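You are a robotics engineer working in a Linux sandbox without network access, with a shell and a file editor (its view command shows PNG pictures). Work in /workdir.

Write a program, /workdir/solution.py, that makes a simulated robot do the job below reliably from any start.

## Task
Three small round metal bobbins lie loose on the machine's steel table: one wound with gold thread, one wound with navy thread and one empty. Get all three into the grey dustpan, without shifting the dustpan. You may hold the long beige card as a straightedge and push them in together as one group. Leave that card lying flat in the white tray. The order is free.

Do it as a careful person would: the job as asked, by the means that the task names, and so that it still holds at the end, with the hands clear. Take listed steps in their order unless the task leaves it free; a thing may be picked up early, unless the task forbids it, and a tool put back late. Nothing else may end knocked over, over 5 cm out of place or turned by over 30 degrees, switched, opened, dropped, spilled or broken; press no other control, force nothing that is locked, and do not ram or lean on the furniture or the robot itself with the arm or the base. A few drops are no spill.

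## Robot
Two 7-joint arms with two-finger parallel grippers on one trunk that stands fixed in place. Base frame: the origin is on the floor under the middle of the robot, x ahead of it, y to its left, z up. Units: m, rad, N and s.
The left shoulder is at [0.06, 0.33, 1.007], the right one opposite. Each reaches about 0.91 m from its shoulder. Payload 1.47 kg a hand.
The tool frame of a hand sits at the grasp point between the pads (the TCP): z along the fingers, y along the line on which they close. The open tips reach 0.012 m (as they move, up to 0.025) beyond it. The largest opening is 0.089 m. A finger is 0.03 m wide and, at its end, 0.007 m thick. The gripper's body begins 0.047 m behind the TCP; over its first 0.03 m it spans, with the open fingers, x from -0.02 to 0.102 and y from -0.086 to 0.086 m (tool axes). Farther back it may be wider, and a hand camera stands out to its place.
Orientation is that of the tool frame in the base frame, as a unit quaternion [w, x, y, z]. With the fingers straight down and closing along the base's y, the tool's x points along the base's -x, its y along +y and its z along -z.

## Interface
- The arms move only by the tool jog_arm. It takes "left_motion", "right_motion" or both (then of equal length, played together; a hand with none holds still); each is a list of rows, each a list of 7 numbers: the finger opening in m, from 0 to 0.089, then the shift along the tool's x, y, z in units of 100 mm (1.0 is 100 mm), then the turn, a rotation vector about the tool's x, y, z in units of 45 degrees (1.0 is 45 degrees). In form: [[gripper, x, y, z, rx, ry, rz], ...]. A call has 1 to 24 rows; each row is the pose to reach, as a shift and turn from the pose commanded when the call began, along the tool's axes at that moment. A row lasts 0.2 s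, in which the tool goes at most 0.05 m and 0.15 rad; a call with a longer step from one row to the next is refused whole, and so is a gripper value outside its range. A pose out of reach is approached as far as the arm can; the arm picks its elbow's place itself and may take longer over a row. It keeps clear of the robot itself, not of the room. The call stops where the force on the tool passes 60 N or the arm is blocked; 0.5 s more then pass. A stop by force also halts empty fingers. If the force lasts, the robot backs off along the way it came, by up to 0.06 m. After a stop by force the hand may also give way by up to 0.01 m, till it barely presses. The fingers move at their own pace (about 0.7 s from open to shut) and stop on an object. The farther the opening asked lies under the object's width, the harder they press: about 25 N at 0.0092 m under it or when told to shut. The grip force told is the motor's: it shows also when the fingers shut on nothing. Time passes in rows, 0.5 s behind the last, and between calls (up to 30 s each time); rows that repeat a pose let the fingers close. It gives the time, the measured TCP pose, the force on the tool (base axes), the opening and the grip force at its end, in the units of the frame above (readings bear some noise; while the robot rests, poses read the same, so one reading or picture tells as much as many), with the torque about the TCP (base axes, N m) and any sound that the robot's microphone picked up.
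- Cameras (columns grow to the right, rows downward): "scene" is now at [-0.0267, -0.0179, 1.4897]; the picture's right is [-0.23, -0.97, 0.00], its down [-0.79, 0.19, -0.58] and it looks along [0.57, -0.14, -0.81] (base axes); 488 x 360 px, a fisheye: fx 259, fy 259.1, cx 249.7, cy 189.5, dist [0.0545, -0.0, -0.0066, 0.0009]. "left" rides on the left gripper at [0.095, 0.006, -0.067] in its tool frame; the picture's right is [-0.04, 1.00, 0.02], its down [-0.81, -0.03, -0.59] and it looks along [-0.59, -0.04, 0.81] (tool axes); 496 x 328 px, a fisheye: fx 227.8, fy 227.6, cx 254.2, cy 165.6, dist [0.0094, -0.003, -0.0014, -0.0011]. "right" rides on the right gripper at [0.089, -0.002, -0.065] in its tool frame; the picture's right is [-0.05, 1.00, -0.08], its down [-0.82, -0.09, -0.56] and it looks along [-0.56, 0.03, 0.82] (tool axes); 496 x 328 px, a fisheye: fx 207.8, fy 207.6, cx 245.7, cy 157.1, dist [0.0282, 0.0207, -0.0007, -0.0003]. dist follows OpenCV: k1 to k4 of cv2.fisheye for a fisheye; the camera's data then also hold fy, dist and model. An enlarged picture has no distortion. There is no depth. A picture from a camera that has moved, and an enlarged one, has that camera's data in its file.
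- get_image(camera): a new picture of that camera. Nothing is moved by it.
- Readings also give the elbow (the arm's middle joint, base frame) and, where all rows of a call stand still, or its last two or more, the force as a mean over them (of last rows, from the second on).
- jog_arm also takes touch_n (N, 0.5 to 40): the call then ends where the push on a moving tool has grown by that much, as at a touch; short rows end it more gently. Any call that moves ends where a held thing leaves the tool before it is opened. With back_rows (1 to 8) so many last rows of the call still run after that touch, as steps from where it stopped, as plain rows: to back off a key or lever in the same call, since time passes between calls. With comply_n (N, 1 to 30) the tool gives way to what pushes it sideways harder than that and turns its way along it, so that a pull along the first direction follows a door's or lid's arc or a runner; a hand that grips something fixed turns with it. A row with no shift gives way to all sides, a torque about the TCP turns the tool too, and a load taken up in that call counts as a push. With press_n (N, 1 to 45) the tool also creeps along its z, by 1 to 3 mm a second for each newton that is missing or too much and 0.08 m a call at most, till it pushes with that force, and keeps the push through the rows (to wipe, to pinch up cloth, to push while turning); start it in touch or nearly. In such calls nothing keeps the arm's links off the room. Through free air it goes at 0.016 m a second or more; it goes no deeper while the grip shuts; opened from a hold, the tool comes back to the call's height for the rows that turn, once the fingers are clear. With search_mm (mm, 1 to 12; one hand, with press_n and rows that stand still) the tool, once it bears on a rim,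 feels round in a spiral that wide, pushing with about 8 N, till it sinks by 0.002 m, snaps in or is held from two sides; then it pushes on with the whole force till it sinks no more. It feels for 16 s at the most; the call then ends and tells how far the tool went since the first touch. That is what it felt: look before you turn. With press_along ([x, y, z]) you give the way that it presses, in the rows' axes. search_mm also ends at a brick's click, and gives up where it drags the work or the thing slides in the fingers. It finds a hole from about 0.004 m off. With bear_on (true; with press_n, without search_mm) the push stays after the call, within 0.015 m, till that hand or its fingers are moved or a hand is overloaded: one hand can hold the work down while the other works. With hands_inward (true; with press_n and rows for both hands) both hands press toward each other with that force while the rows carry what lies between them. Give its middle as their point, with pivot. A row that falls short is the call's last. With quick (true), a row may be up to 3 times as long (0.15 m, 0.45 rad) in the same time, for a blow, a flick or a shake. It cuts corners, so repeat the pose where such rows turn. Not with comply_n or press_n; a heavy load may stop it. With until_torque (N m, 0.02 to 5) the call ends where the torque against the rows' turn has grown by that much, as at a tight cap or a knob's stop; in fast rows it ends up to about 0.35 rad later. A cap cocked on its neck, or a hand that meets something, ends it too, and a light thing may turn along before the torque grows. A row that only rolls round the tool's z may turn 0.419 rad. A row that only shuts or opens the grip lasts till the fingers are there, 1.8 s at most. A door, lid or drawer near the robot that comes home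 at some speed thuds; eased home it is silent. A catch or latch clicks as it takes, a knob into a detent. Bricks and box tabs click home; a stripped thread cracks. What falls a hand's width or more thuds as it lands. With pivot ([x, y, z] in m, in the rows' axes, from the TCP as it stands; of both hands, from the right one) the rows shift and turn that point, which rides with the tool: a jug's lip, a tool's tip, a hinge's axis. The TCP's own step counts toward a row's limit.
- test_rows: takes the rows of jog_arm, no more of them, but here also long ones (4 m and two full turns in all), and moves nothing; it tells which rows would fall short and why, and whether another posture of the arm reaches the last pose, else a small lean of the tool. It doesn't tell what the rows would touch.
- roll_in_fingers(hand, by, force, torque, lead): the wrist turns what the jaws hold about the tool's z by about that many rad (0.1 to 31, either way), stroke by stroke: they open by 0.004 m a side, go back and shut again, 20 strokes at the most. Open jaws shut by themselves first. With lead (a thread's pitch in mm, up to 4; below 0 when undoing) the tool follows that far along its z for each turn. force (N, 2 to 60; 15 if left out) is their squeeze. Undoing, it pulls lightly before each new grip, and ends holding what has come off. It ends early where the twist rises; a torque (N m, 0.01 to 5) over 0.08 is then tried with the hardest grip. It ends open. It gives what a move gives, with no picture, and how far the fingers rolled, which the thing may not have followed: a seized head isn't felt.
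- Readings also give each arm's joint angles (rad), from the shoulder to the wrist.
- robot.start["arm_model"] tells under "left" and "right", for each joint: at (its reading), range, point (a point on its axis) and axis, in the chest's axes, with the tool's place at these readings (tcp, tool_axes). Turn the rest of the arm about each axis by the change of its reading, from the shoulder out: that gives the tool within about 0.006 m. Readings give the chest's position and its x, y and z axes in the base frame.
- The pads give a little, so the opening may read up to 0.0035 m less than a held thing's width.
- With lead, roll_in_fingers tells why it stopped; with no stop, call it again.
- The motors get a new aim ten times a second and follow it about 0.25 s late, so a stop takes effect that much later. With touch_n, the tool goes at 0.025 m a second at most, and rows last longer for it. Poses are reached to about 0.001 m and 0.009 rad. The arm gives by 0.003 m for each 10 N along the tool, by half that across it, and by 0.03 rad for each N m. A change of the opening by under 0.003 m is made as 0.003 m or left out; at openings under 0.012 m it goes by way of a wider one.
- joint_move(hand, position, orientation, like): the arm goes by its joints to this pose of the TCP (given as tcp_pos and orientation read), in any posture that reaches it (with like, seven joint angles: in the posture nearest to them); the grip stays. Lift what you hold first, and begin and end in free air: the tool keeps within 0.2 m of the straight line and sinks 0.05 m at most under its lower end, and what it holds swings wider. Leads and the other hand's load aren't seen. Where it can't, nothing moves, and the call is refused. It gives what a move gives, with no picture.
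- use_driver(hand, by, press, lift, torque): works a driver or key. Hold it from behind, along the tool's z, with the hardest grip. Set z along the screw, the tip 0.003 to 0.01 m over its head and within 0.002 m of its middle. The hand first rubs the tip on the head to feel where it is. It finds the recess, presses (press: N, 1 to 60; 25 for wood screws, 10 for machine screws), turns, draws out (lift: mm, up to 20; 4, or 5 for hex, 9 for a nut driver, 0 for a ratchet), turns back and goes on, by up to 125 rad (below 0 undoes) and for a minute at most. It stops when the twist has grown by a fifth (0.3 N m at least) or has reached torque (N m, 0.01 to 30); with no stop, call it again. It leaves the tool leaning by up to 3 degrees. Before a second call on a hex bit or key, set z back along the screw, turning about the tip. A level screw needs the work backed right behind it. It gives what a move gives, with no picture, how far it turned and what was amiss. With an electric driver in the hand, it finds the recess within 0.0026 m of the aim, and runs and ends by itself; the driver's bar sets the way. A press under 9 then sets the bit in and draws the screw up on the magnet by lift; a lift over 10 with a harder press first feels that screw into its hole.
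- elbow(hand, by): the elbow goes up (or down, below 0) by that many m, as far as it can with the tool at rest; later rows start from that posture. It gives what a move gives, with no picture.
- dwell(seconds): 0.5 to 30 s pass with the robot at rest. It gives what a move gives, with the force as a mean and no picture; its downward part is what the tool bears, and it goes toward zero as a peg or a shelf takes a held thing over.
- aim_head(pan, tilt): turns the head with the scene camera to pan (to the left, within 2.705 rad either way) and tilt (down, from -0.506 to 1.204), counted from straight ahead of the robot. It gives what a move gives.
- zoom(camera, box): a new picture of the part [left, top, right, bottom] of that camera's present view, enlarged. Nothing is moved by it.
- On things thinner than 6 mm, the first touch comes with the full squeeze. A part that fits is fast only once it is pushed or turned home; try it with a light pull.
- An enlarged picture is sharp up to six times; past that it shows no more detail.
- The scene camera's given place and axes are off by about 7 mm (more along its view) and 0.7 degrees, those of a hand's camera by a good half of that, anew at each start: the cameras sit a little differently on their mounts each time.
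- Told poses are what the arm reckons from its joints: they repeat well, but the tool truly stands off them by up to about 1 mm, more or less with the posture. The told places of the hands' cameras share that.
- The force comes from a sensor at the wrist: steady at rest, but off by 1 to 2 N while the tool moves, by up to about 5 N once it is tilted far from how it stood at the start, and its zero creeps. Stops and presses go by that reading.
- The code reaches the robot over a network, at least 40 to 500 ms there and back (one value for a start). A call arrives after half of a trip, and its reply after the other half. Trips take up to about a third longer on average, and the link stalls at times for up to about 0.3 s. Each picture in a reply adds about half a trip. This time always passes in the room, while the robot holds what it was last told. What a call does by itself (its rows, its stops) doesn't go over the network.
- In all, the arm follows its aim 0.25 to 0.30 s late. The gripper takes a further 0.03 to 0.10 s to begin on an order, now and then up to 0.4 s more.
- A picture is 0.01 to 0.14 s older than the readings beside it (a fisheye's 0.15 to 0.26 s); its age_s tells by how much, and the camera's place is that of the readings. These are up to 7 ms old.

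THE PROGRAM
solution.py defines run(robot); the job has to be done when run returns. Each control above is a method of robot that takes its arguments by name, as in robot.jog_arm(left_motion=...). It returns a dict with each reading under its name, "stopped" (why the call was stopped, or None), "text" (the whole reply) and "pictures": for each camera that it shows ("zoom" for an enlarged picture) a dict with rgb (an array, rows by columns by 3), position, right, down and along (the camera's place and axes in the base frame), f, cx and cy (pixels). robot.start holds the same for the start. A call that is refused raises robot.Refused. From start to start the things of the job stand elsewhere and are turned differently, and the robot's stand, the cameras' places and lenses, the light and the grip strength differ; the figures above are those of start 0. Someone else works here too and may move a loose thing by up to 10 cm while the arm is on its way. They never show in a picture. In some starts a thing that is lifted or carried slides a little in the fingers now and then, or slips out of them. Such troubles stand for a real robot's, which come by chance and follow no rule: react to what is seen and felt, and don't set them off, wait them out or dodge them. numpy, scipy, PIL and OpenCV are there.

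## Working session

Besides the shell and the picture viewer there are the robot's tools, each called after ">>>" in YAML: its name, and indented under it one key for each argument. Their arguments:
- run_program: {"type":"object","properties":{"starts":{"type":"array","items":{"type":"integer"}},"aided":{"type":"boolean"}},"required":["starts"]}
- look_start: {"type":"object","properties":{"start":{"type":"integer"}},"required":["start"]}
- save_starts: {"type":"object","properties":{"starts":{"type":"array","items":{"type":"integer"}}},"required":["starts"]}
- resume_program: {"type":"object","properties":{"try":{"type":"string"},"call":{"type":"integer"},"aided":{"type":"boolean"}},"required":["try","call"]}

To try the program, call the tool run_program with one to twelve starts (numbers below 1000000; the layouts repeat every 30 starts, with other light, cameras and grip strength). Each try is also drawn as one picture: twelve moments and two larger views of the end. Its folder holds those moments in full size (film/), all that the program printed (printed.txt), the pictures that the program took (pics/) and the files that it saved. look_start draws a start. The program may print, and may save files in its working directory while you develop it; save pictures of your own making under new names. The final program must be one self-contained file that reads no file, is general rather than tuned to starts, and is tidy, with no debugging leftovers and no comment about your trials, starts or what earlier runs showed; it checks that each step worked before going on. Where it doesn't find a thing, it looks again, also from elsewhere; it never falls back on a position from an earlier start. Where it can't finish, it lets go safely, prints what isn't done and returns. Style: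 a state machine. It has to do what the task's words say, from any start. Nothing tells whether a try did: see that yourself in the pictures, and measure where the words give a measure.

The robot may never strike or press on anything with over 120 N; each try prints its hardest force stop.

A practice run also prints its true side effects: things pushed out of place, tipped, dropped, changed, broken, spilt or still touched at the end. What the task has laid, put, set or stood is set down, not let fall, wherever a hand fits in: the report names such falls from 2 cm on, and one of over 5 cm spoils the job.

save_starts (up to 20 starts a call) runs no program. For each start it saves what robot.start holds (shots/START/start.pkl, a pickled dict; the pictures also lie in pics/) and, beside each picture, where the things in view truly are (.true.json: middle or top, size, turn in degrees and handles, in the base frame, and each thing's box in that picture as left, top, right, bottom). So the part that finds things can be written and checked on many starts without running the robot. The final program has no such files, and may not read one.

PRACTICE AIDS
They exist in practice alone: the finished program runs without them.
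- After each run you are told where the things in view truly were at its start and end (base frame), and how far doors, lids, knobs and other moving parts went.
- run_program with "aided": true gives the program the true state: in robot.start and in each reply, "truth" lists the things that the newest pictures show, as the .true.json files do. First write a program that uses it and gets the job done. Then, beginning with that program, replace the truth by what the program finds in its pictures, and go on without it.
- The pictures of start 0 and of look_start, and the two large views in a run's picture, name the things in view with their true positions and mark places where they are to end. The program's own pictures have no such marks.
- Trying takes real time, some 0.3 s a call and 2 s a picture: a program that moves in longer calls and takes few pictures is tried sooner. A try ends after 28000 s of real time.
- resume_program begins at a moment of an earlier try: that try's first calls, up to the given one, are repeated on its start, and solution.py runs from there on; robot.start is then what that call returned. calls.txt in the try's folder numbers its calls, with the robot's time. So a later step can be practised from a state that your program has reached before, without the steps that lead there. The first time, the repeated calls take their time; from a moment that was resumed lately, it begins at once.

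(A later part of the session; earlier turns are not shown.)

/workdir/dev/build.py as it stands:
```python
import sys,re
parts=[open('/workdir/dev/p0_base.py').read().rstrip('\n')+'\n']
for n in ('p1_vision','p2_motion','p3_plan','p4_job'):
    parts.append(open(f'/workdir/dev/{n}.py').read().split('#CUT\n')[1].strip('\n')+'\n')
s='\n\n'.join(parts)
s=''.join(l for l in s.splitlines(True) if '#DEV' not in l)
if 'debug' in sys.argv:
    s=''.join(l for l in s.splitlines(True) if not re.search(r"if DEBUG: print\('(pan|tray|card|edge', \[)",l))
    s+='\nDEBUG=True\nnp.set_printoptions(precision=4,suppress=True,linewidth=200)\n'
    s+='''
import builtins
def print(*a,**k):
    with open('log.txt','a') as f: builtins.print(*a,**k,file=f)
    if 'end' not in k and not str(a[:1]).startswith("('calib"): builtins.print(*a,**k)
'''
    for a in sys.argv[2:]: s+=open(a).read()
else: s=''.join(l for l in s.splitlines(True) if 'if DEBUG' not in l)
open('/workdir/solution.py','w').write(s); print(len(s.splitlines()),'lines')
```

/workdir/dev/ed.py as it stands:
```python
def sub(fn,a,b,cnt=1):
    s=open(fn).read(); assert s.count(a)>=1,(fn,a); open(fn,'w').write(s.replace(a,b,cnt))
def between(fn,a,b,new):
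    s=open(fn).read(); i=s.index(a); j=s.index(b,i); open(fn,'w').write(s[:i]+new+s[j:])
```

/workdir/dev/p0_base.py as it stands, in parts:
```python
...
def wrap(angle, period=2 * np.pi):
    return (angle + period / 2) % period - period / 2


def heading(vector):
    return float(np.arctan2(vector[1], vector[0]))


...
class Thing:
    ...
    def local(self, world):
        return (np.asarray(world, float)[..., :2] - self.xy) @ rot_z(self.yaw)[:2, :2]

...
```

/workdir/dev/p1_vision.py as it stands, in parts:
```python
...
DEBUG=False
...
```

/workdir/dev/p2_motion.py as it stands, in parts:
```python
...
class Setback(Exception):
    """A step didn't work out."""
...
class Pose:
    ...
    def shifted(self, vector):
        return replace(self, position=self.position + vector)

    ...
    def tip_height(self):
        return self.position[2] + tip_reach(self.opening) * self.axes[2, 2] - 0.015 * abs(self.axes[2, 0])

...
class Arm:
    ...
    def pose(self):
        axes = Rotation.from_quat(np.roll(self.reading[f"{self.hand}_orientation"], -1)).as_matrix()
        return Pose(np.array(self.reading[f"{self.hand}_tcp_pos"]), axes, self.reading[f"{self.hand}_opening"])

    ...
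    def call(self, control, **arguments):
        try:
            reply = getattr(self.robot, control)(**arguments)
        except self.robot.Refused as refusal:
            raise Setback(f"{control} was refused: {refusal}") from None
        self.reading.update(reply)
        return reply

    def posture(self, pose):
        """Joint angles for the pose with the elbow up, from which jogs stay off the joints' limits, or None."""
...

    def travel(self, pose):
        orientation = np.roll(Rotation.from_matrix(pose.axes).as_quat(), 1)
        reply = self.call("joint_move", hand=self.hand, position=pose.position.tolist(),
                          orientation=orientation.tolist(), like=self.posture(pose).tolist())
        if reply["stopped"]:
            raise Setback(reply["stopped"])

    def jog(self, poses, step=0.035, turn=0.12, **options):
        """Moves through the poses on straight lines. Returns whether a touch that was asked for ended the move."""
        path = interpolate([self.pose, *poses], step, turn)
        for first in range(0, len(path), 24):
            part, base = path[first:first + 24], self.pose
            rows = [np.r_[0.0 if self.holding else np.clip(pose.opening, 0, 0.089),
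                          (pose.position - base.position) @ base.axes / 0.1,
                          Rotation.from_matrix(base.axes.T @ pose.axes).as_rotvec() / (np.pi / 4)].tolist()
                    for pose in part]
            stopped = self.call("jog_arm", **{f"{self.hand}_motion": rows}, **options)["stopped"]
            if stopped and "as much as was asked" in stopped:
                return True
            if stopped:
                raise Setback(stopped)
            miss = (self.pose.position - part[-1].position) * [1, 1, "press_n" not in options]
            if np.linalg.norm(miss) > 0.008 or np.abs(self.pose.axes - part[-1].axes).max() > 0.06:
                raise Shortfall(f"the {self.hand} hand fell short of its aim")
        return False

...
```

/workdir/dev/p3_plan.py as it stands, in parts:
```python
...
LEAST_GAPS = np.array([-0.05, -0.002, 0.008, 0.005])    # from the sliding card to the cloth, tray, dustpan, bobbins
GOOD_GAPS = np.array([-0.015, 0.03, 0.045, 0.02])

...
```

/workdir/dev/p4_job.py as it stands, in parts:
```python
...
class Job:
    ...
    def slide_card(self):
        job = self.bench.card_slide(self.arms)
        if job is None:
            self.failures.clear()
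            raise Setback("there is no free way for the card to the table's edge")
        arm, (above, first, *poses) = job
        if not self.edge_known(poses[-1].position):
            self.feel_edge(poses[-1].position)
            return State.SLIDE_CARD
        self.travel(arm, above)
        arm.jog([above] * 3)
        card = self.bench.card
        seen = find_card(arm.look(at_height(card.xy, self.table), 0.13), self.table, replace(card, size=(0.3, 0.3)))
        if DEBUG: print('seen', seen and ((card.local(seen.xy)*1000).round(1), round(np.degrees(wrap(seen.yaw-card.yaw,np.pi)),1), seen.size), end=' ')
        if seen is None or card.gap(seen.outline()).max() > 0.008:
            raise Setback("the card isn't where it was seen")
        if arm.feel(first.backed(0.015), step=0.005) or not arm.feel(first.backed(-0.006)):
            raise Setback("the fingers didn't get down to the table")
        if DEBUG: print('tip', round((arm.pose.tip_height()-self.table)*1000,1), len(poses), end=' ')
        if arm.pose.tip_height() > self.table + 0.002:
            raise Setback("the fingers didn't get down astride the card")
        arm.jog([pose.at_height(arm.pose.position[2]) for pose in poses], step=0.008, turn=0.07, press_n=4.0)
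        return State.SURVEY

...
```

View /workdir/dev/a.png

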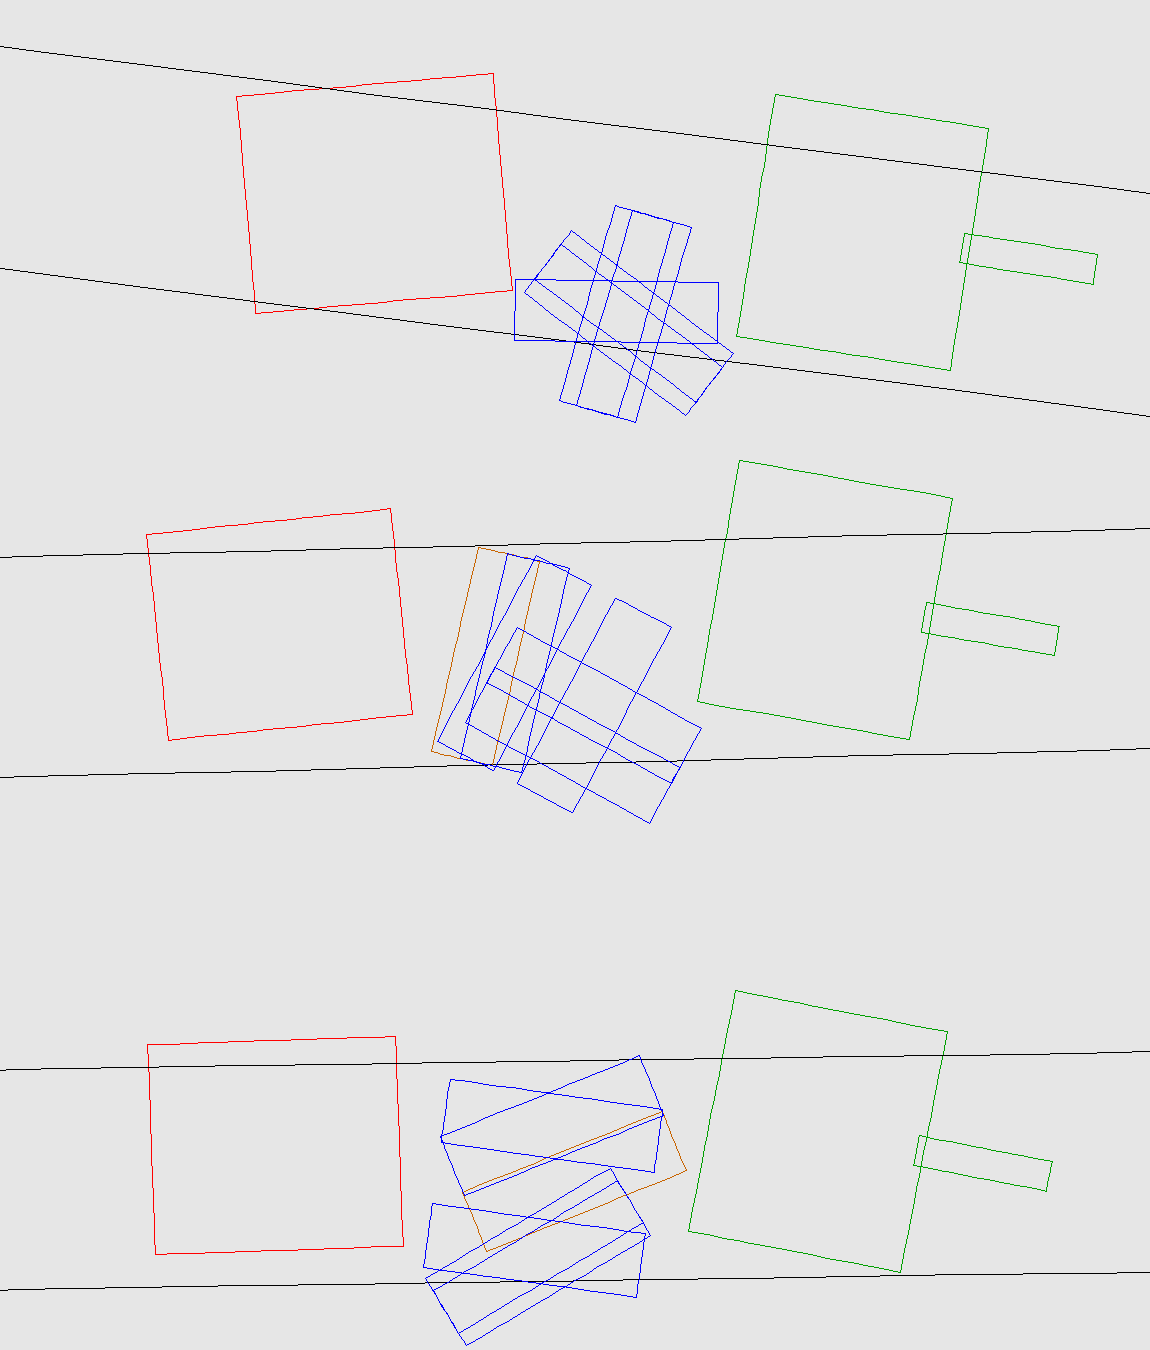

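```bash
cd /workdir/dev && cat > /tmp/e1.py <<'EOF'
import sys; sys.path.insert(0,'/workdir/dev')
from ed import *
f='p3_plan.py'
sub(f,"GOOD_GAPS = np.array([-0.015, 0.03, 0.045, 0.02])","GOOD_GAPS = np.array([-0.015, 0.024, 0.048, 0.02])")
f='p2_motion.py'
between(f,"    def travel(self, pose):","    def jog(",'''    def travel(self, pose, retries=2):
        """Moves by the joints; where the robot finds no way, it tries again from a little higher."""
        orientation = np.roll(Rotation.from_matrix(pose.axes).as_quat(), 1)
        try:
            reply = self.call("joint_move", hand=self.hand, position=pose.position.tolist(),
                              orientation=orientation.tolist(), like=self.posture(pose).tolist())
        except Setback:
            if not retries:
                raise
            if DEBUG: print('joint_move refused; again')
            self.jog([self.pose.shifted([-0.01, 0, 0.03])])
            return self.travel(pose, retries - 1)
        if reply["stopped"]:
            raise Setback(reply["stopped"])

''')
f='p4_job.py'
sub(f,"round((arm.pose.tip_height()-self.table)*1000,1), len(poses), end=' ')","round((arm.pose.tip_height()-self.table)*1000,1), arm.hand, len(poses), 'to', (self.bench.edge.local(poses[-1].position)*1000).round(1), round(np.degrees(wrap(heading(poses[-1].axes[:,1])-self.bench.edge.yaw,np.pi))), end=' ')")
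EOF
python3 /tmp/e1.py; python3 build.py debug
```

```text
1429 lines
```

>>> run_program:
  starts: [90,91,92,94,66,67,98,69,100,71,72,73]

```text
start 90: the program ran to its end; ended at 260 s after 158 calls; force stops 0; side effects: none; picture: runs/019_start90/film.png
truly, at the start (base frame, m): full gold bobbin middle [0.704, -0.082, 0.927], turned 27.0 degrees; dustpan top [0.571, -0.294, 0.927], turned 88.0 degrees; empty bobbin middle [0.546, -0.088, 0.927], turned 70.0 degrees; full navy bobbin middle [0.612, -0.101, 0.927], turned 129.0 degrees; fly pattern middle [0.483, 0.026, 0.923], turned 2.0 degrees; issue tray top [0.492, 0.264, 0.925], turned -14.0 degrees; issue tray middle [0.492, 0.264, 0.942], turned -14.0 degrees; dustpan middle [0.57, -0.331, 0.954], turned 88.0 degrees
truly, at the end (base frame, m): full gold bobbin middle [0.572, -0.282, 0.931], turned -13.0 degrees; dustpan top [0.571, -0.294, 0.927], turned 88.0 degrees; empty bobbin middle [0.517, -0.302, 0.931], turned 70.0 degrees; full navy bobbin middle [0.626, -0.303, 0.931], turned 89.0 degrees; fly pattern middle [0.52, 0.26, 0.927], turned -15.0 degrees; issue tray top [0.492, 0.264, 0.925], turned -14.0 degrees
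truly, parts that move: second pocket setter folder slides from 0 (shut) to 100 (open) mm: -0 at the start, -0 to -0 on the way, -0 at the end; second pocket setter start button slides from 0 (shut) to 5 (open) mm: -0 at the start, -0 to -0 on the way, -0 at the end; second pocket setter emergency stop slides from 0 (shut) to 13 (open) mm: 0 at the start, 0 to 0 on the way, 0 at the end
PLACE_BOBBIN: stopped in row 15 (right hand): the held thing left the tool; the commanded pose is now the measured one
LAY_CARD: stopped in row 10 (left hand): the held thing left the tool; the commanded pose is now the measured one
Done: the three bobbins are in the dustpan and the card lies flat in the tray.

start 91: the program ran to its end; ended at 355 s after 194 calls; force stops 0; side effects: none; picture: runs/019_start91/film.png
truly, at the start (base frame, m): full gold bobbin middle [0.628, 0.013, 0.932], turned 51.0 degrees; dustpan top [0.52, -0.251, 0.931], turned 99.0 degrees; empty bobbin middle [0.499, 0.116, 0.932], turned 123.0 degrees; full navy bobbin middle [0.497, -0.006, 0.932], turned 159.0 degrees; fly pattern middle [0.442, 0.107, 0.928], turned 1.0 degrees; issue tray top [0.488, 0.38, 0.929], turned -1.0 degrees; dustpan middle [0.526, -0.289, 0.958], turned 99.0 degrees
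truly, at the end (base frame, m): full gold bobbin middle [0.465, -0.266, 0.935], turned 11.0 degrees; dustpan top [0.521, -0.251, 0.931], turned 99.0 degrees; empty bobbin middle [0.518, -0.258, 0.935], turned 46.0 degrees; full navy bobbin middle [0.573, -0.249, 0.935], turned 159.0 degrees; fly pattern middle [0.522, 0.379, 0.931], turned -6.0 degrees; issue tray top [0.488, 0.38, 0.929], turned -1.0 degrees; issue tray middle [0.488, 0.38, 0.945], turned -1.0 degrees
truly, parts that move: second pocket setter folder slides from 0 (shut) to 100 (open) mm: -0 at the start, -0 to -0 on the way, -0 at the end; second pocket setter start button slides from 0 (shut) to 5 (open) mm: -0 at the start, -0 to -0 on the way, -0 at the end
SLIDE_CARD: the card isn't where it was seen
SLIDE_CARD: the card isn't where it was seen
SLIDE_CARD: the card isn't where it was seen
Done: the three bobbins are in the dustpan and the card lies flat in the tray.

start 92: the program ran to its end; ended at 353 s after 178 calls; force stops 0; side effects: none; picture: runs/019_start92/film.png
truly, at the start (base frame, m): full gold bobbin middle [0.466, -0.06, 0.93], turned -174.0 degrees; dustpan top [0.515, -0.25, 0.929], turned 105.0 degrees; empty bobbin middle [0.528, 0.017, 0.93], turned -148.0 degrees; full navy bobbin middle [0.521, -0.077, 0.93], turned -18.0 degrees; fly pattern middle [0.457, 0.065, 0.926], turned 2.0 degrees; issue tray top [0.499, 0.309, 0.928], turned 4.0 degrees; dustpan middle [0.525, -0.286, 0.956], turned 105.0 degrees; issue tray middle [0.499, 0.309, 0.944], turned 4.0 degrees
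truly, at the end (base frame, m): full gold bobbin middle [0.461, -0.272, 0.933], turned -174.0 degrees; dustpan top [0.515, -0.25, 0.929], turned 105.0 degrees; empty bobbin middle [0.516, -0.256, 0.933], turned 172.0 degrees; full navy bobbin middle [0.567, -0.241, 0.933], turned -18.0 degrees; fly pattern middle [0.54, 0.312, 0.929], turned 2.0 degrees; issue tray top [0.499, 0.309, 0.928], turned 4.0 degrees
truly, parts that move: second pocket setter folder slides from 0 (shut) to 100 (open) mm: -0 at the start, -0 to -0 on the way, -0 at the end
SLIDE_CARD: the card isn't where it was seen
SLIDE_CARD: the card isn't where it was seen
Done: the three bobbins are in the dustpan and the card lies flat in the tray.

start 94: the program ran to its end; ended at 303 s after 165 calls; force stops 0; side effects: none; picture: runs/019_start94/film.png
truly, at the start (base frame, m): full gold bobbin middle [0.583, 0.158, 0.929], turned 69.0 degrees; dustpan top [0.465, -0.263, 0.929], turned -115.0 degrees; empty bobbin middle [0.635, 0.141, 0.929], turned -160.0 degrees; full navy bobbin middle [0.626, 0.091, 0.929], turned 77.0 degrees; fly pattern middle [0.463, 0.085, 0.925], turned 161.0 degrees; issue tray top [0.567, 0.315, 0.927], turned -6.0 degrees; dustpan middle [0.481, -0.229, 0.956], turned -115.0 degrees; issue tray middle [0.567, 0.315, 0.943], turned -6.0 degrees
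truly, at the end (base frame, m): full gold bobbin middle [0.514, -0.283, 0.933], turned 70.0 degrees; dustpan top [0.466, -0.263, 0.929], turned -115.0 degrees; empty bobbin middle [0.463, -0.26, 0.933], turned -161.0 degrees; full navy bobbin middle [0.414, -0.236, 0.933], turned 72.0 degrees; fly pattern middle [0.605, 0.313, 0.929], turned 172.0 degrees; issue tray top [0.567, 0.315, 0.927], turned -6.0 degrees; second pocket setter start button middle [0.668, -0.711, 1.129], slid to -0.0 (shut 0.0, open 0.005)
truly, parts that move: second pocket setter start button slides from 0 (shut) to 5 (open) mm: -0 at the start, -0 to -0 on the way, -0 at the end; second pocket setter folder slides from 0 (shut) to 100 (open) mm: -0 at the start, -0 to -0 on the way, -0 at the end
Done: the three bobbins are in the dustpan and the card lies flat in the tray.

start 66: the program ran to its end; ended at 428 s after 269 calls; force stops 0; side effects: none; picture: runs/019_start66/film.png
truly, at the start (base frame, m): full gold bobbin middle [0.677, -0.115, 0.92], turned -23.0 degrees; dustpan top [0.545, -0.461, 0.92], turned 112.0 degrees; empty bobbin middle [0.682, -0.176, 0.92], turned 21.0 degrees; full navy bobbin middle [0.668, -0.269, 0.92], turned 27.0 degrees; fly pattern middle [0.57, -0.038, 0.916], turned 95.0 degrees; issue tray top [0.609, 0.238, 0.918], turned -4.0 degrees; issue tray middle [0.609, 0.238, 0.934], turned -4.0 degrees; dustpan middle [0.559, -0.496, 0.946], turned 112.0 degrees
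truly, at the end (base frame, m): full gold bobbin middle [0.542, -0.466, 0.924], turned -65.0 degrees; dustpan top [0.545, -0.461, 0.92], turned 112.0 degrees; empty bobbin middle [0.493, -0.485, 0.924], turned -18.0 degrees; full navy bobbin middle [0.597, -0.445, 0.924], turned -13.0 degrees; fly pattern middle [0.588, 0.019, 0.916], turned 176.0 degrees; issue tray top [0.609, 0.241, 0.918], turned -4.0 degrees; dustpan middle [0.559, -0.496, 0.946], turned 112.0 degrees
truly, parts that move: second pocket setter folder slides from 0 (shut) to 100 (open) mm: -0 at the start, -0 to -0 on the way, -0 at the end; second pocket setter start button slides from 0 (shut) to 5 (open) mm: -0 at the start, -0 to -0 on the way, -0 at the end; second pocket setter emergency stop slides from 0 (shut) to 13 (open) mm: 0 at the start, 0 to 0 on the way, 0 at the end; second pocket setter cupboard door turns from 0 (shut) to 100 (open) degrees: 0 at the start, 0 to 0 on the way, 0 at the end
SURVEY: the head camera doesn't show the table's edge, the dustpan and the tray
LAY_CARD: stopped in row 17 (left hand): the held thing left the tool; the commanded pose is now the measured one
SLIDE_CARD: there is no free way for the card to the table's edge
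SLIDE_CARD: there is no free way for the card to the table's edge
SLIDE_CARD: there is no free way for the card to the table's edge
SLIDE_CARD: there is no free way for the card to the table's edge
SLIDE_CARD: there is no free way for the card to the table's edge
SLIDE_CARD: there is no free way for the card to the table's edge
SLIDE_CARD: there is no free way for the card to the table's edge
Not done: the card wasn't seen lying flat in the tray.

start 67: the program ran to its end; ended at 351 s after 189 calls; force stops 0; side effects: none; picture: runs/019_start67/film.png
truly, at the start (base frame, m): full gold bobbin middle [0.597, -0.094, 0.934], turned -48.0 degrees; dustpan top [0.561, -0.263, 0.934], turned 90.0 degrees; empty bobbin middle [0.575, 0.02, 0.934], turned -93.0 degrees; full navy bobbin middle [0.62, 0.155, 0.934], turned 40.0 degrees; fly pattern middle [0.455, 0.059, 0.93], turned 3.0 degrees; issue tray top [0.532, 0.32, 0.932], turned 2.0 degrees; issue tray middle [0.532, 0.32, 0.948], turned 2.0 degrees
truly, at the end (base frame, m): dustpan top [0.561, -0.263, 0.934], turned 90.0 degrees; empty bobbin middle [0.506, -0.267, 0.938], turned -93.0 degrees; full navy bobbin middle [0.56, -0.266, 0.938], turned 40.0 degrees; fly pattern middle [0.569, 0.317, 0.933], turned 0.0 degrees; issue tray top [0.532, 0.32, 0.932], turned 2.0 degrees
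truly, parts that move: second pocket setter folder slides from 0 (shut) to 100 (open) mm: -0 at the start, -0 to -0 on the way, -0 at the end; second pocket setter start button slides from 0 (shut) to 5 (open) mm: -0 at the start, -0 to -0 on the way, -0 at the end
SLIDE_CARD: the card isn't where it was seen
SLIDE_CARD: the card isn't where it was seen
Done: the three bobbins are in the dustpan and the card lies flat in the tray.

start 98: the program ran to its end; ended at 515 s after 266 calls; force stops 0; side effects: none; picture: runs/019_start98/film.png
truly, at the start (base frame, m): full gold bobbin middle [0.506, 0.041, 0.93], turned -21.0 degrees; dustpan top [0.583, -0.372, 0.93], turned 82.0 degrees; empty bobbin middle [0.632, -0.132, 0.93], turned 120.0 degrees; full navy bobbin middle [0.498, -0.119, 0.93], turned -7.0 degrees; fly pattern middle [0.553, -0.058, 0.926], turned -5.0 degrees; issue tray top [0.608, 0.228, 0.928], turned 86.0 degrees; dustpan middle [0.578, -0.41, 0.956], turned 82.0 degrees
truly, at the end (base frame, m): full gold bobbin middle [0.583, -0.376, 0.934], turned 19.0 degrees; dustpan top [0.583, -0.372, 0.93], turned 82.0 degrees; empty bobbin middle [0.637, -0.385, 0.934], turned 119.0 degrees; full navy bobbin middle [0.526, -0.371, 0.934], turned -8.0 degrees; fly pattern middle [0.633, 0.173, 0.951], turned 52.0 degrees; issue tray top [0.608, 0.228, 0.928], turned 86.0 degrees
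truly, parts that move: second pocket setter folder slides from 0 (shut) to 100 (open) mm: -0 at the start, -0 to -0 on the way, -0 at the end; second pocket setter start button slides from 0 (shut) to 5 (open) mm: -0 at the start, -0 to -0 on the way, -0 at the end; second pocket setter emergency stop slides from 0 (shut) to 13 (open) mm: 0 at the start, 0 to 0 on the way, 0 at the end
LAY_CARD: stopped in row 20 (left hand): the held thing left the tool; the commanded pose is now the measured one
Not done: the card wasn't seen lying flat in the tray.

start 69: the program ran to its end; ended at 283 s after 152 calls; force stops 0; side effects: none; picture: runs/019_start69/film.png
truly, at the start (base frame, m): full gold bobbin middle [0.59, 0.084, 0.927], turned -51.0 degrees; dustpan top [0.53, -0.25, 0.927], turned 90.0 degrees; empty bobbin middle [0.595, 0.15, 0.927], turned 157.0 degrees; full navy bobbin middle [0.584, -0.011, 0.927], turned 175.0 degrees; fly pattern middle [0.478, 0.069, 0.923], turned -28.0 degrees; issue tray top [0.508, 0.344, 0.925], turned -4.0 degrees; issue tray middle [0.508, 0.344, 0.941], turned -4.0 degrees; dustpan middle [0.53, -0.288, 0.953], turned 90.0 degrees
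truly, at the end (base frame, m): full gold bobbin middle [0.479, -0.253, 0.931], turned -51.0 degrees; dustpan top [0.531, -0.249, 0.927], turned 90.0 degrees; empty bobbin middle [0.533, -0.25, 0.931], turned 162.0 degrees; full navy bobbin middle [0.588, -0.253, 0.931], turned 175.0 degrees; fly pattern middle [0.523, 0.323, 0.926], turned 22.0 degrees; issue tray top [0.508, 0.344, 0.925], turned -4.0 degrees; issue tray middle [0.508, 0.344, 0.941], turned -4.0 degrees
truly, parts that move: second pocket setter folder slides from 0 (shut) to 100 (open) mm: -0 at the start, -0 to -0 on the way, -0 at the end; second pocket setter start button slides from 0 (shut) to 5 (open) mm: -0 at the start, -0 to -0 on the way, -0 at the end
LAY_CARD: stopped in row 22 (left hand): the held thing left the tool; the commanded pose is now the measured one
Done: the three bobbins are in the dustpan and the card lies flat in the tray.

start 100: the program ran to its end; ended at 306 s after 159 calls; force stops 0; side effects: none; picture: runs/019_start100/film.png
truly, at the start (base frame, m): full gold bobbin middle [0.522, 0.076, 0.918], turned 93.0 degrees; dustpan top [0.571, -0.35, 0.918], turned 82.0 degrees; empty bobbin middle [0.667, -0.066, 0.918], turned -125.0 degrees; full navy bobbin middle [0.605, -0.042, 0.918], turned -172.0 degrees; fly pattern middle [0.552, -0.165, 0.914], turned -96.0 degrees; issue tray top [0.611, 0.234, 0.916], turned -4.0 degrees; issue tray middle [0.611, 0.234, 0.932], turned -4.0 degrees; dustpan middle [0.565, -0.387, 0.944], turned 82.0 degrees
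truly, at the end (base frame, m): full gold bobbin middle [0.572, -0.351, 0.922], turned 90.0 degrees; dustpan top [0.572, -0.35, 0.918], turned 82.0 degrees; full navy bobbin middle [0.519, -0.346, 0.922], turned -168.0 degrees; fly pattern middle [0.648, 0.232, 0.917], turned -1.0 degrees; issue tray top [0.611, 0.234, 0.916], turned -4.0 degrees
truly, parts that move: second pocket setter folder slides from 0 (shut) to 100 (open) mm: -0 at the start, -0 to -0 on the way, -0 at the end; second pocket setter start button slides from 0 (shut) to 5 (open) mm: -0 at the start, -0 to -0 on the way, -0 at the end; second pocket setter emergency stop slides from 0 (shut) to 13 (open) mm: 0 at the start, 0 to 0 on the way, 0 at the end
Done: the three bobbins are in the dustpan and the card lies flat in the tray.

start 71: the program ran to its end; ended at 337 s after 225 calls; force stops 0; side effects: none; picture: runs/019_start71/film.png
truly, at the start (base frame, m): full gold bobbin middle [0.529, 0.166, 0.93], turned -104.0 degrees; dustpan top [0.551, -0.255, 0.93], turned 98.0 degrees; empty bobbin middle [0.633, 0.022, 0.93], turned -8.0 degrees; full navy bobbin middle [0.538, -0.022, 0.93], turned 161.0 degrees; fly pattern middle [0.448, 0.092, 0.926], turned 5.0 degrees; issue tray top [0.455, 0.344, 0.928], turned 1.0 degrees; issue tray middle [0.455, 0.344, 0.944], turned 1.0 degrees; dustpan middle [0.556, -0.293, 0.957], turned 98.0 degrees
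truly, at the end (base frame, m): full gold bobbin middle [0.554, -0.263, 0.934], turned -104.0 degrees; dustpan top [0.551, -0.255, 0.93], turned 98.0 degrees; empty bobbin middle [0.497, -0.273, 0.934], turned -46.0 degrees; full navy bobbin middle [0.606, -0.255, 0.934], turned 154.0 degrees; fly pattern middle [0.448, 0.092, 0.926], turned 5.0 degrees; issue tray top [0.455, 0.344, 0.928], turned 1.0 degrees; issue tray middle [0.455, 0.344, 0.944], turned 1.0 degrees
truly, parts that move: second pocket setter folder slides from 0 (shut) to 100 (open) mm: -0 at the start, -0 to -0 on the way, -0 at the end; second pocket setter start button slides from 0 (shut) to 5 (open) mm: -0 at the start, -0 to -0 on the way, -0 at the end
SLIDE_CARD: the card isn't where it was seen
SLIDE_CARD: the card isn't where it was seen
SLIDE_CARD: the card isn't where it was seen
SLIDE_CARD: the card isn't where it was seen
SLIDE_CARD: the card isn't where it was seen
SLIDE_CARD: the card isn't where it was seen
SLIDE_CARD: the card isn't where it was seen
SLIDE_CARD: the card isn't where it was seen
SLIDE_CARD: the card isn't where it was seen
SLIDE_CARD: the card isn't where it was seen
Not done: the card wasn't seen lying flat in the tray.

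start 72: the program ran to its end; ended at 286 s after 159 calls; force stops 0; side effects: none; picture: runs/019_start72/film.png
truly, at the start (base frame, m): full gold bobbin middle [0.62, -0.053, 0.922], turned 126.0 degrees; dustpan top [0.626, -0.3, 0.922], turned 80.0 degrees; empty bobbin middle [0.664, -0.085, 0.922], turned -56.0 degrees; full navy bobbin middle [0.699, -0.039, 0.922], turned -3.0 degrees; fly pattern middle [0.574, 0.065, 0.919], turned -103.0 degrees; issue tray top [0.606, 0.271, 0.92], turned 6.0 degrees; issue tray middle [0.606, 0.271, 0.936], turned 6.0 degrees; dustpan middle [0.619, -0.337, 0.949], turned 80.0 degrees
truly, at the end (base frame, m): full gold bobbin middle [0.573, -0.302, 0.926], turned 86.0 degrees; dustpan top [0.626, -0.3, 0.922], turned 80.0 degrees; full navy bobbin middle [0.621, -0.31, 0.926], turned -42.0 degrees; fly pattern middle [0.641, 0.276, 0.922], turned 8.0 degrees; issue tray top [0.606, 0.271, 0.92], turned 6.0 degrees
truly, parts that move: second pocket setter folder slides from 0 (shut) to 100 (open) mm: -0 at the start, -0 to -0 on the way, -0 at the end; second pocket setter start button slides from 0 (shut) to 5 (open) mm: -0 at the start, -0 to -0 on the way, -0 at the end; second pocket setter emergency stop slides from 0 (shut) to 13 (open) mm: 0 at the start, 0 to 0 on the way, 0 at the end
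Done: the three bobbins are in the dustpan and the card lies flat in the tray.

start 73: the program ran to its end; ended at 295 s after 145 calls; force stops 0; side effects: none; picture: runs/019_start73/film.png
truly, at the start (base frame, m): full gold bobbin middle [0.588, -0.012, 0.917], turned 3.0 degrees; dustpan top [0.584, -0.25, 0.917], turned 86.0 degrees; empty bobbin middle [0.602, -0.064, 0.917], turned 108.0 degrees; full navy bobbin middle [0.561, 0.088, 0.917], turned 173.0 degrees; fly pattern middle [0.486, 0.081, 0.913], turned 3.0 degrees; issue tray top [0.525, 0.333, 0.915], turned 2.0 degrees; issue tray middle [0.525, 0.333, 0.93], turned 2.0 degrees; dustpan middle [0.582, -0.288, 0.943], turned 86.0 degrees
truly, at the end (base frame, m): full gold bobbin middle [0.527, -0.253, 0.921], turned 2.0 degrees; dustpan top [0.584, -0.25, 0.917], turned 86.0 degrees; empty bobbin middle [0.638, -0.261, 0.921], turned 99.0 degrees; full navy bobbin middle [0.583, -0.257, 0.921], turned 173.0 degrees; fly pattern middle [0.538, 0.317, 0.916], turned 16.0 degrees; issue tray top [0.525, 0.333, 0.915], turned 2.0 degrees
truly, parts that move: second pocket setter folder slides from 0 (shut) to 100 (open) mm: -0 at the start, -0 to -0 on the way, -0 at the end; second pocket setter start button slides from 0 (shut) to 5 (open) mm: -0 at the start, -0 to -0 on the way, -0 at the end
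LAY_CARD: stopped in row 22 (left hand): the held thing left the tool; the commanded pose is now the measured one
Done: the three bobbins are in the dustpan and the card lies flat in the tray.
```

```bash
cd /workdir/runs; for s in 90 91 66 98 69 71 73; do echo "== $s"; grep -v "^SURVEY @" 019_start$s/log.txt | cut -c1-230 | awk 'NR>2' | head -34; done
```

```text
== 90
PICK_BOBBIN @19.3 way 2 0.022 way 3 0.016 calib right [702.4 -82.8  -0.5  -1.8  -1.2] [-0.7  0.2  0.2 -0.6  0.4  0.4]
agree [-10.9  -3.5] 
PICK_BOBBIN @41.8 agree [3.1 2. ] tip -0.1 width 0.0255 [0.1, -0.1, -0.3] 
PLACE_BOBBIN @58.4 set 4.8 
PICK_BOBBIN @70.0 agree [0.6 1.2] tip 0.1 width 0.0255 [0.2, 0.2, -0.3] 
PLACE_BOBBIN @89.8 set 4.6 
PICK_BOBBIN @102.8 agree [-2.9 -3.4] tip -0.0 width 0.0248 [0.9, -0.6, 0.3] 
PLACE_BOBBIN @119.2 PLACE_BOBBIN: stopped in row 15 (right hand): the held thing left the tool; the commanded pose is now the measured one

LET_GO @123.2 
MEASURE_CARD @129.6 calib left [480.7  26.5  -5.1  -2.5  -2.2] [-0.2 -0.5  0.4  0.1 -0.3  0.4]
agree [3.9 2.7] above 0.67 at [74.8 20.3] -0.7 [0.0642 0.1959] 
SLIDE_CARD @150.1 edge [ 2.5 18.5] 
SLIDE_CARD @163.2 seen (array([0.1, 1.3]), np.float64(0.1), array([0.0652, 0.1971])) tip -0.3 left 6 to [36.3 20.5] 30 
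MEASURE_CARD @187.6 agree [0.3 0.7] above 0.66 at [32.5 25.8] 30.9 [0.0647 0.1952] 
SLIDE_CARD @196.6 seen (array([0. , 0.4]), np.float64(-0.2), array([0.0651, 0.1966])) tip 0.3 left 2 to [18.3 17.1] 31 
MEASURE_CARD @214.3 agree [1.8 1.1] above 0.66 at [21.1 18. ] 31.5 [0.0648 0.1952] 
TAKE_CARD @223.3 
LAY_CARD @232.7 LAY_CARD: stopped in row 10 (left hand): the held thing left the tool; the commanded pose is now the measured one

LET_GO @243.0 
CHECK_CARD @249.6 above 0.67 gap -0.0331 Done: the three bobbins are in the dustpan and the card lies flat in the tray.
== 91
PICK_BOBBIN @24.5 calib right [498.7 115.3  -3.1   2.3  -1.8] [ 0.2  0.3 -0.3  0.1  0.1 -0.3]
agree [ 1.7 -4.6] 
PICK_BOBBIN @39.1 agree [1.2 0.1] tip 0.1 width 0.0256 [-0.4, -0.3, 0.0] 
PLACE_BOBBIN @55.0 set 5.1 
PICK_BOBBIN @69.3 agree [-0.8 -0.1] tip 0.4 width 0.0256 [-0.2, 0.0, 0.6] 
PLACE_BOBBIN @88.5 set 8.9 
PICK_BOBBIN @100.6 agree [-0.3 -0.3] tip 0.2 width 0.0252 [-0.3, -0.3, -0.1] 
PLACE_BOBBIN @120.1 set 4.4 
MEASURE_CARD @133.1 calib left [441.9 109.6   1.9   1.8   0. ] [ 0.5 -0.3  0.  -1.2 -0.5  1.5]
agree [3.8 2.8] above 0.7 at [ 35.8 106.2] 0.7 [0.0653 0.1966] 
SLIDE_CARD @159.8 edge [ -2.4 106.7] 
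SLIDE_CARD @174.8 seen None SLIDE_CARD: the card isn't where it was seen

LET_GO @183.6 
MEASURE_CARD @186.5 agree [-0.6  0.3] above 0.7 at [ 37.6 109.2] 0.8 [0.0657 0.1967] 
SLIDE_CARD @197.2 seen None SLIDE_CARD: the card isn't where it was seen

LET_GO @205.4 
MEASURE_CARD @208.6 agree [-2.7 -0.3] above 0.7 at [ 37.9 109.5] 0.8 [0.0657 0.1964] 
SLIDE_CARD @219.8 seen None SLIDE_CARD: the card isn't where it was seen

LET_GO @227.7 
MEASURE_CARD @230.7 agree [-0.3  0.2] above 0.7 at [ 37.6 109.1] 0.8 [0.0657 0.1968] 
SLIDE_CARD @242.2 seen (array([ 1.1, 28.2]), np.float64(-0.2), array([0.0657, 0.1362])) tip 1.2 left 4 to [ 36.2 108.1] 30 
MEASURE_CARD @266.4 agree [0.1 0.2] above 0.7 at [ 37.8 108. ] 26.1 [0.0652 0.1963] 
SLIDE_CARD @277.2 seen (array([-0.1, -2.2]), np.float64(-0.2), array([0.0651, 0.196 ])) tip 1.3 left 2 to [18.2 98.2] 26 
MEASURE_CARD @297.1 agree [1.6 0.2] above 0.71 at [21.1 99.8] 26.3 [0.0655 0.1971] 
TAKE_CARD @308.5 
LAY_CARD @319.9 down [-0.8  0.1 -0.4] [ 0.01 -0.05  0.03] 
CHECK_CARD @342.6 above 0.71 gap -0.0182 Done: the three bobbins are in the dustpan and the card lies flat in the tray.
== 66
LET_GO @6.0 
GAUGE_TABLE @6.0 table 0.9161 (33, 672, -100) (17, 675, -161) (13, 658, -252) 
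PICK_BOBBIN @24.1 way 2 0.024 way 3 0.02 calib right [ 677.  -114.5   -1.3   -1.2   -0.5] [ 0.3  0.2 -0.3  0.1 -0.  -0.3]
agree [  4.5 -14.5] 
PICK_BOBBIN @47.2 agree [ 5.3 -2.2] tip 0.2 width 0.0256 [-0.2, 0.0, 0.0] 
PLACE_BOBBIN @63.0 set 4.7 
PICK_BOBBIN @75.1 agree [-3.2  1.5] tip 0.2 width 0.0252 [-0.1, -0.1, 0.1] 
PLACE_BOBBIN @92.7 set 4.8 
PICK_BOBBIN @105.8 agree [-3.8  1.2] tip 0.2 width 0.0252 [0.2, -0.2, 0.0] 
PLACE_BOBBIN @122.0 set 7.8 
MEASURE_CARD @134.8 calib left [570.9 -34.6   0.1   0.5  -0. ] [ 0.4  0.1 -0.2  0.3 -0.2 -0.3]
agree [-1.3 -0.1] above 0.71 at [112.8 -24.9] -80.1 [0.0682 0.1911] 
SLIDE_CARD @155.1 edge [  2.5 -59.6] 
SLIDE_CARD @170.6 seen (array([-0.1, -0.2]), np.float64(0.0), array([0.0685, 0.1936])) tip -0.0 left 6 to [ 36.2 -61.6] -30 
MEASURE_CARD @201.6 agree [ 0.1 -1. ] above 0.7 at [ 34.5 -65.3] -29.4 [0.0696 0.1932] 
SLIDE_CARD @210.7 seen (array([-0.3,  0.6]), np.float64(0.0), array([0.0688, 0.1936])) tip 0.5 left 2 to [ 18.2 -56. ] -29 
MEASURE_CARD @231.0 agree [0.6 0.5] above 0.7 at [ 21.3 -59. ] -29.3 [0.0696 0.1928] 
TAKE_CARD @241.0 
LAY_CARD @252.7 LAY_CARD: stopped in row 17 (left hand): the held thing left the tool; the commanded pose is now the measured one

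LET_GO @257.8 
CHECK_CARD @265.2 above 0.61 gap 0.0848 
PUSH_CARD_OFF_RIM @273.4 Thing(xy=array([0.5833, 0.1161]), yaw=np.float64(0.0774048514589869), size=array([0.0762, 0.1947])) 
CHECK_CARD @294.2 above 0.61 gap 0.0787 
PUSH_CARD_OFF_RIM @302.2 Thing(xy=array([0.5825, 0.1125]), yaw=np.float64(0.06342242920639185), size=array([0.0755, 0.188 ])) 
MEASURE_CARD @325.9 agree [-0.1 -1.2] above 0.68 at [124.7  30.4] 1.0 [0.0703 0.1921] 
SLIDE_CARD @335.3 SLIDE_CARD: there is no free way for the card to the table's edge

LET_GO @335.3 
MEASURE_CARD @339.5 agree [-0.6  0.6] above 0.67 at [124.1  29.2] 1.0 [0.0704 0.1925] 
SLIDE_CARD @348.7 SLIDE_CARD: there is no free way for the card to the table's edge

LET_GO @348.7 
MEASURE_CARD @353.6 agree [ 0.3 -0.2] above 0.67 at [124.4  29.8] 0.9 [0.0702 0.1919] 
== 98
PICK_BOBBIN @23.9 calib right [ 497.6 -118.8   -0.4   -5.3   -0.5] [ 0.3 -0.2 -0.1  0.3 -0.3 -0.2]
agree [-6.7  3.6] 
PICK_BOBBIN @38.7 agree [1.6 0.3] tip 0.3 width 0.0252 [0.2, -0.4, 0.1] 
PLACE_BOBBIN @55.1 set 5.0 
PICK_BOBBIN @70.2 agree [-1.6 -0.7] tip 3.3 width 0.0252 [0.4, 0.2, 0.2] 
PLACE_BOBBIN @90.9 set 8.1 
PICK_BOBBIN @105.3 agree [1.  2.6] tip 0.3 width 0.0257 [0.3, 0.0, 0.1] 
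PLACE_BOBBIN @126.3 set 4.8 
MEASURE_CARD @141.2 calib left [551.5 -57.3  -2.   -4.8  -1. ] [-0.3 -0.5  0.5  0.  -0.2  0.5]
agree [-1.9 -1.2] above 0.66 at [ 88.6 -49.5] -0.7 [0.07   0.2027] 
SLIDE_CARD @166.3 edge [  2.1 -50. ] 
SLIDE_CARD @182.7 seen (array([-0.7,  1.4]), np.float64(0.1), array([0.0722, 0.2052])) tip 0.6 left 6 to [ 36.2 -50.8] -30 
MEASURE_CARD @212.2 agree [ 0.3 -0.1] above 0.65 at [ 35.3 -51. ] -32.8 [0.072  0.2033] 
TAKE_CARD @224.7 
LAY_CARD @236.9 LAY_CARD: stopped in row 20 (left hand): the held thing left the tool; the commanded pose is now the measured one

LET_GO @242.9 
CHECK_CARD @248.4 above 0.58 gap 0.0994 
PUSH_CARD_OFF_RIM @256.1 Thing(xy=array([0.6157, 0.1387]), yaw=np.float64(0.6726344710505776), size=array([0.0764, 0.1981])) 
CHECK_CARD @277.9 above 0.58 gap 0.0491 
PUSH_CARD_OFF_RIM @286.4 Thing(xy=array([0.635 , 0.1664]), yaw=np.float64(0.9235040717321863), size=array([0.0724, 0.1989])) 
CHECK_CARD @307.8 above 0.58 gap 0.0492 
PUSH_CARD_OFF_RIM @316.4 Thing(xy=array([0.6351, 0.1662]), yaw=np.float64(0.9244601295148454), size=array([0.0726, 0.1988])) 
CHECK_CARD @338.1 above 0.57 gap 0.0491 
PUSH_CARD_OFF_RIM @345.8 Thing(xy=array([0.635 , 0.1663]), yaw=np.float64(0.9238740359685376), size=array([0.0724, 0.1989])) 
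CHECK_CARD @366.8 above 0.57 gap 0.0479 
PUSH_CARD_OFF_RIM @374.5 Thing(xy=array([0.6375, 0.1679]), yaw=np.float64(0.9195842316012719), size=array([0.0727, 0.1974])) 
CHECK_CARD @395.1 above 0.57 gap 0.0475 
PUSH_CARD_OFF_RIM @402.9 Thing(xy=array([0.6377, 0.1679]), yaw=np.float64(0.9212289328007652), size=array([0.0728, 0.1974])) 
CHECK_CARD @424.5 above 0.57 gap 0.0483 
PUSH_CARD_OFF_RIM @432.2 Thing(xy=array([0.6371, 0.1683]), yaw=np.float64(0.9208090895511334), size=array([0.0726, 0.198 ])) 
CHECK_CARD @453.7 above 0.57 gap 0.0473 
PUSH_CARD_OFF_RIM @461.5 Thing(xy=array([0.6373, 0.1682]), yaw=np.float64(0.9185999783744521), size=array([0.0728, 0.1984])) 
CHECK_CARD @482.9 above 0.57 gap 0.0474 
== 69
PICK_BOBBIN @21.3 way 2 0.031 way 2 0.021 calib right [583.4 -10.5   0.9  -0.1   0.5] [ 0.3  0.2 -0.4  0.1  0.  -0.4]
agree [8.8 2.9] 
PICK_BOBBIN @38.2 way 2 0.05 agree [-0.  -0.4] tip 0.2 width 0.0255 [0.0, 0.0, 0.2] 
PLACE_BOBBIN @57.1 set 4.9 
PICK_BOBBIN @71.3 way 2 0.025 agree [0.3 1.4] tip 0.4 width 0.0255 [-0.3, 0.0, 0.3] 
PLACE_BOBBIN @91.8 set 9.3 
PICK_BOBBIN @106.4 way 3 0.018 agree [0.4 2.8] tip 0.2 width 0.0252 [-0.1, 0.0, 0.1] 
PLACE_BOBBIN @129.2 set 9.2 
MEASURE_CARD @145.3 calib left [478.4  66.9   0.4   1.7   0.1] [-0.   0.1 -0.1 -0.1  0.1 -0. ]
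agree [-3.4 -1.8] above 0.67 at [87.5 67.8] -28.3 [0.0628 0.2015] 
SLIDE_CARD @165.4 edge [-1.5 96.9] 
SLIDE_CARD @180.1 seen (array([-0.5,  0.7]), np.float64(0.1), array([0.0641, 0.2032])) tip -0.5 left 6 to [36.3 96.1] 30 
MEASURE_CARD @208.1 agree [-0.5  0.2] above 0.68 at [35.  97.4] 36.4 [0.064  0.2027] 
SLIDE_CARD @217.3 seen (array([-0.9,  0.2]), np.float64(-0.1), array([0.0643, 0.2033])) tip -0.2 left 4 to [18.3 87.6] 30 
MEASURE_CARD @239.5 agree [-0.2 -0.4] above 0.69 at [19.5 90.9] 30.3 [0.0639 0.2024] 
TAKE_CARD @250.0 
LAY_CARD @260.2 LAY_CARD: stopped in row 22 (left hand): the held thing left the tool; the commanded pose is now the measured one

LET_GO @266.1 
CHECK_CARD @272.7 above 0.68 gap -0.0134 Done: the three bobbins are in the dustpan and the card lies flat in the tray.
== 71
PICK_BOBBIN @20.6 calib right [539.4 -22.7   1.   -0.1   0.5] [-0.   0.2 -0.1 -0.1  0.2 -0.1]
agree [-4.1 -9.1] 
PICK_BOBBIN @34.1 agree [-0.7 -0.7] tip -0.1 width 0.0255 [0.6, 0.0, 0.2] 
PLACE_BOBBIN @49.7 set 6.0 
PICK_BOBBIN @64.1 agree [-1.7 -0.9] tip 0.2 width 0.0252 [0.1, -0.1, -0.2] 
PLACE_BOBBIN @81.0 set 10.4 
PICK_BOBBIN @91.9 way 2 0.057 agree [ 1.8 -1.2] tip -0.1 width 0.0255 [0.0, -0.3, 0.7] 
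PLACE_BOBBIN @112.1 set 10.1 
MEASURE_CARD @126.8 calib left [445.   92.   -0.4  -1.4  -0.3] [-0.4  0.3 -0.1 -0.5  0.5  0.2]
agree [-1.5  2. ] above 0.69 at [28.9 87.7] -0.9 [0.0624 0.1944] 
SLIDE_CARD @146.0 edge [  4.1 -39.2] 
SLIDE_CARD @159.7 seen None SLIDE_CARD: the card isn't where it was seen

LET_GO @167.3 
MEASURE_CARD @170.6 agree [0.4 0.5] above 0.68 at [25.3 89.7] -0.3 [0.0642 0.1941] 
SLIDE_CARD @180.0 seen None SLIDE_CARD: the card isn't where it was seen

LET_GO @185.3 
MEASURE_CARD @187.9 agree [-0.6 -1.3] above 0.69 at [24.5 90.3] -0.4 [0.0641 0.1937] 
SLIDE_CARD @196.6 seen None SLIDE_CARD: the card isn't where it was seen

LET_GO @202.2 
MEASURE_CARD @205.6 agree [0.3 0.7] above 0.68 at [24.9 88.9] -0.3 [0.0644 0.1943] 
SLIDE_CARD @215.6 seen None SLIDE_CARD: the card isn't where it was seen

LET_GO @222.5 
MEASURE_CARD @225.3 agree [-0. -1.] above 0.69 at [24.7 89.8] -0.3 [0.0642 0.1938] 
SLIDE_CARD @233.8 seen None SLIDE_CARD: the card isn't where it was seen

LET_GO @239.2 
MEASURE_CARD @242.0 agree [0.1 0.1] above 0.69 at [24.9 88.6] -0.5 [0.0642 0.194 ] 
SLIDE_CARD @251.4 seen None SLIDE_CARD: the card isn't where it was seen

LET_GO @258.1 
== 73
PICK_BOBBIN @25.2 calib right [561.3  88.1  -3.    3.6  -1.7] [ 0.2  0.1 -0.1  0.1 -0.1 -0.2]
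agree [6.2 3.5] 
PICK_BOBBIN @40.3 agree [-0.2  0.4] tip -0.0 width 0.0255 [0.0, -0.2, 0.0] 
PLACE_BOBBIN @57.0 set 4.5 
PICK_BOBBIN @71.4 agree [ 0.  -0.5] tip 0.2 width 0.0252 [0.0, 0.1, 0.0] 
PLACE_BOBBIN @92.9 set 8.3 
PICK_BOBBIN @107.0 agree [-0.1 -0.2] tip 0.1 width 0.0252 [-0.2, -0.2, -0.1] 
PLACE_BOBBIN @129.1 set 4.3 
MEASURE_CARD @145.1 calib left [482.4  83.2   3.   -2.2  -0.7] [ 1.5  1.  -1.7  0.9  0.1 -1.9]
agree [-2.3  2.8] above 0.71 at [29.1 79. ] -0.0 [0.065 0.177] 
SLIDE_CARD @168.4 edge [  3.8 -47.6] 
SLIDE_CARD @183.5 seen (array([-1. ,  7.9]), np.float64(0.1), array([0.0652, 0.1714])) tip 0.1 left 6 to [36.2 74.8] 30 
MEASURE_CARD @210.0 agree [-0.9 -0.4] above 0.71 at [37.1 78.7] 31.8 [0.0654 0.1898] 
SLIDE_CARD @221.9 seen (array([ 0.4, -1.1]), np.float64(-0.1), array([0.0652, 0.1896])) tip 0.0 left 2 to [18.2 66.9] 32 
MEASURE_CARD @245.8 agree [-1.3 -0.9] above 0.71 at [19.1 67.7] 32.7 [0.0648 0.1894] 
TAKE_CARD @257.3 
LAY_CARD @267.7 LAY_CARD: stopped in row 22 (left hand): the held thing left the tool; the commanded pose is now the measured one

LET_GO @274.2 
CHECK_CARD @281.5 above 0.71 gap -0.0228 Done: the three bobbins are in the dustpan and the card lies flat in the tray.
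```

```bash
cd /workdir/runs; ls 019_start66/film; for s in 66 98 69 73 90; do echo "== $s"; grep -n -i "left the tool" -B3 -A1 019_start$s/calls.txt | cut -c1-260; done; head -c 600 019_start66/calls.txt; sed -n 130,142p 019_start66/calls.txt | cut -c1-300
```

```text
00_0s.png
01_17s.png
02_48s.png
03_73s.png
04_98s.png
05_135s.png
06_164s.png
07_228s.png
08_266s.png
09_327s.png
10_412s.png
11_428s.png
== 66
== 98
== 69
== 73
== 90
1 3.2 s joint_move
2 6.0 s joint_move
3 7.2 s aim_head
4 7.3 s get_image
5 7.5 s zoom
6 7.6 s zoom
7 7.7 s zoom
8 7.9 s zoom
9 11.5 s aim_head
10 11.6 s get_image
11 11.7 s zoom
12 11.8 s zoom
13 12.0 s zoom
14 12.1 s zoom
15 16.7 s joint_move
16 18.1 s jog_arm
17 21.7 s jog_arm
18 23.0 s jog_arm
19 24.1 s jog_arm
20 29.0 s joint_move
21 29.1 s zoom
22 32.5 s joint_move
23 34.1 s joint_move
24 34.1 s zoom
25 36.0 s joint_move
26 41.6 s joint_move
27 43.1 s joint_move
28 43.2 s zoom
29 44.9 s joint_move
30 47.2 s joint_move
31 48.2 s aim_head
32 48.3 s get_image
33 48.5 s zoom
34 48.6 s zoom
35130 224.2 s jog_arm
131 225.7 s jog_arm
132 226.9 s jog_arm
133 228.1 s jog_arm
134 231.0 s joint_move
135 232.1 s aim_head
136 232.2 s get_image
137 232.3 s zoom
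138 232.4 s zoom
139 232.6 s zoom
140 232.7 s zoom
141 238.4 s joint_move
142 238.5 s zoom
```

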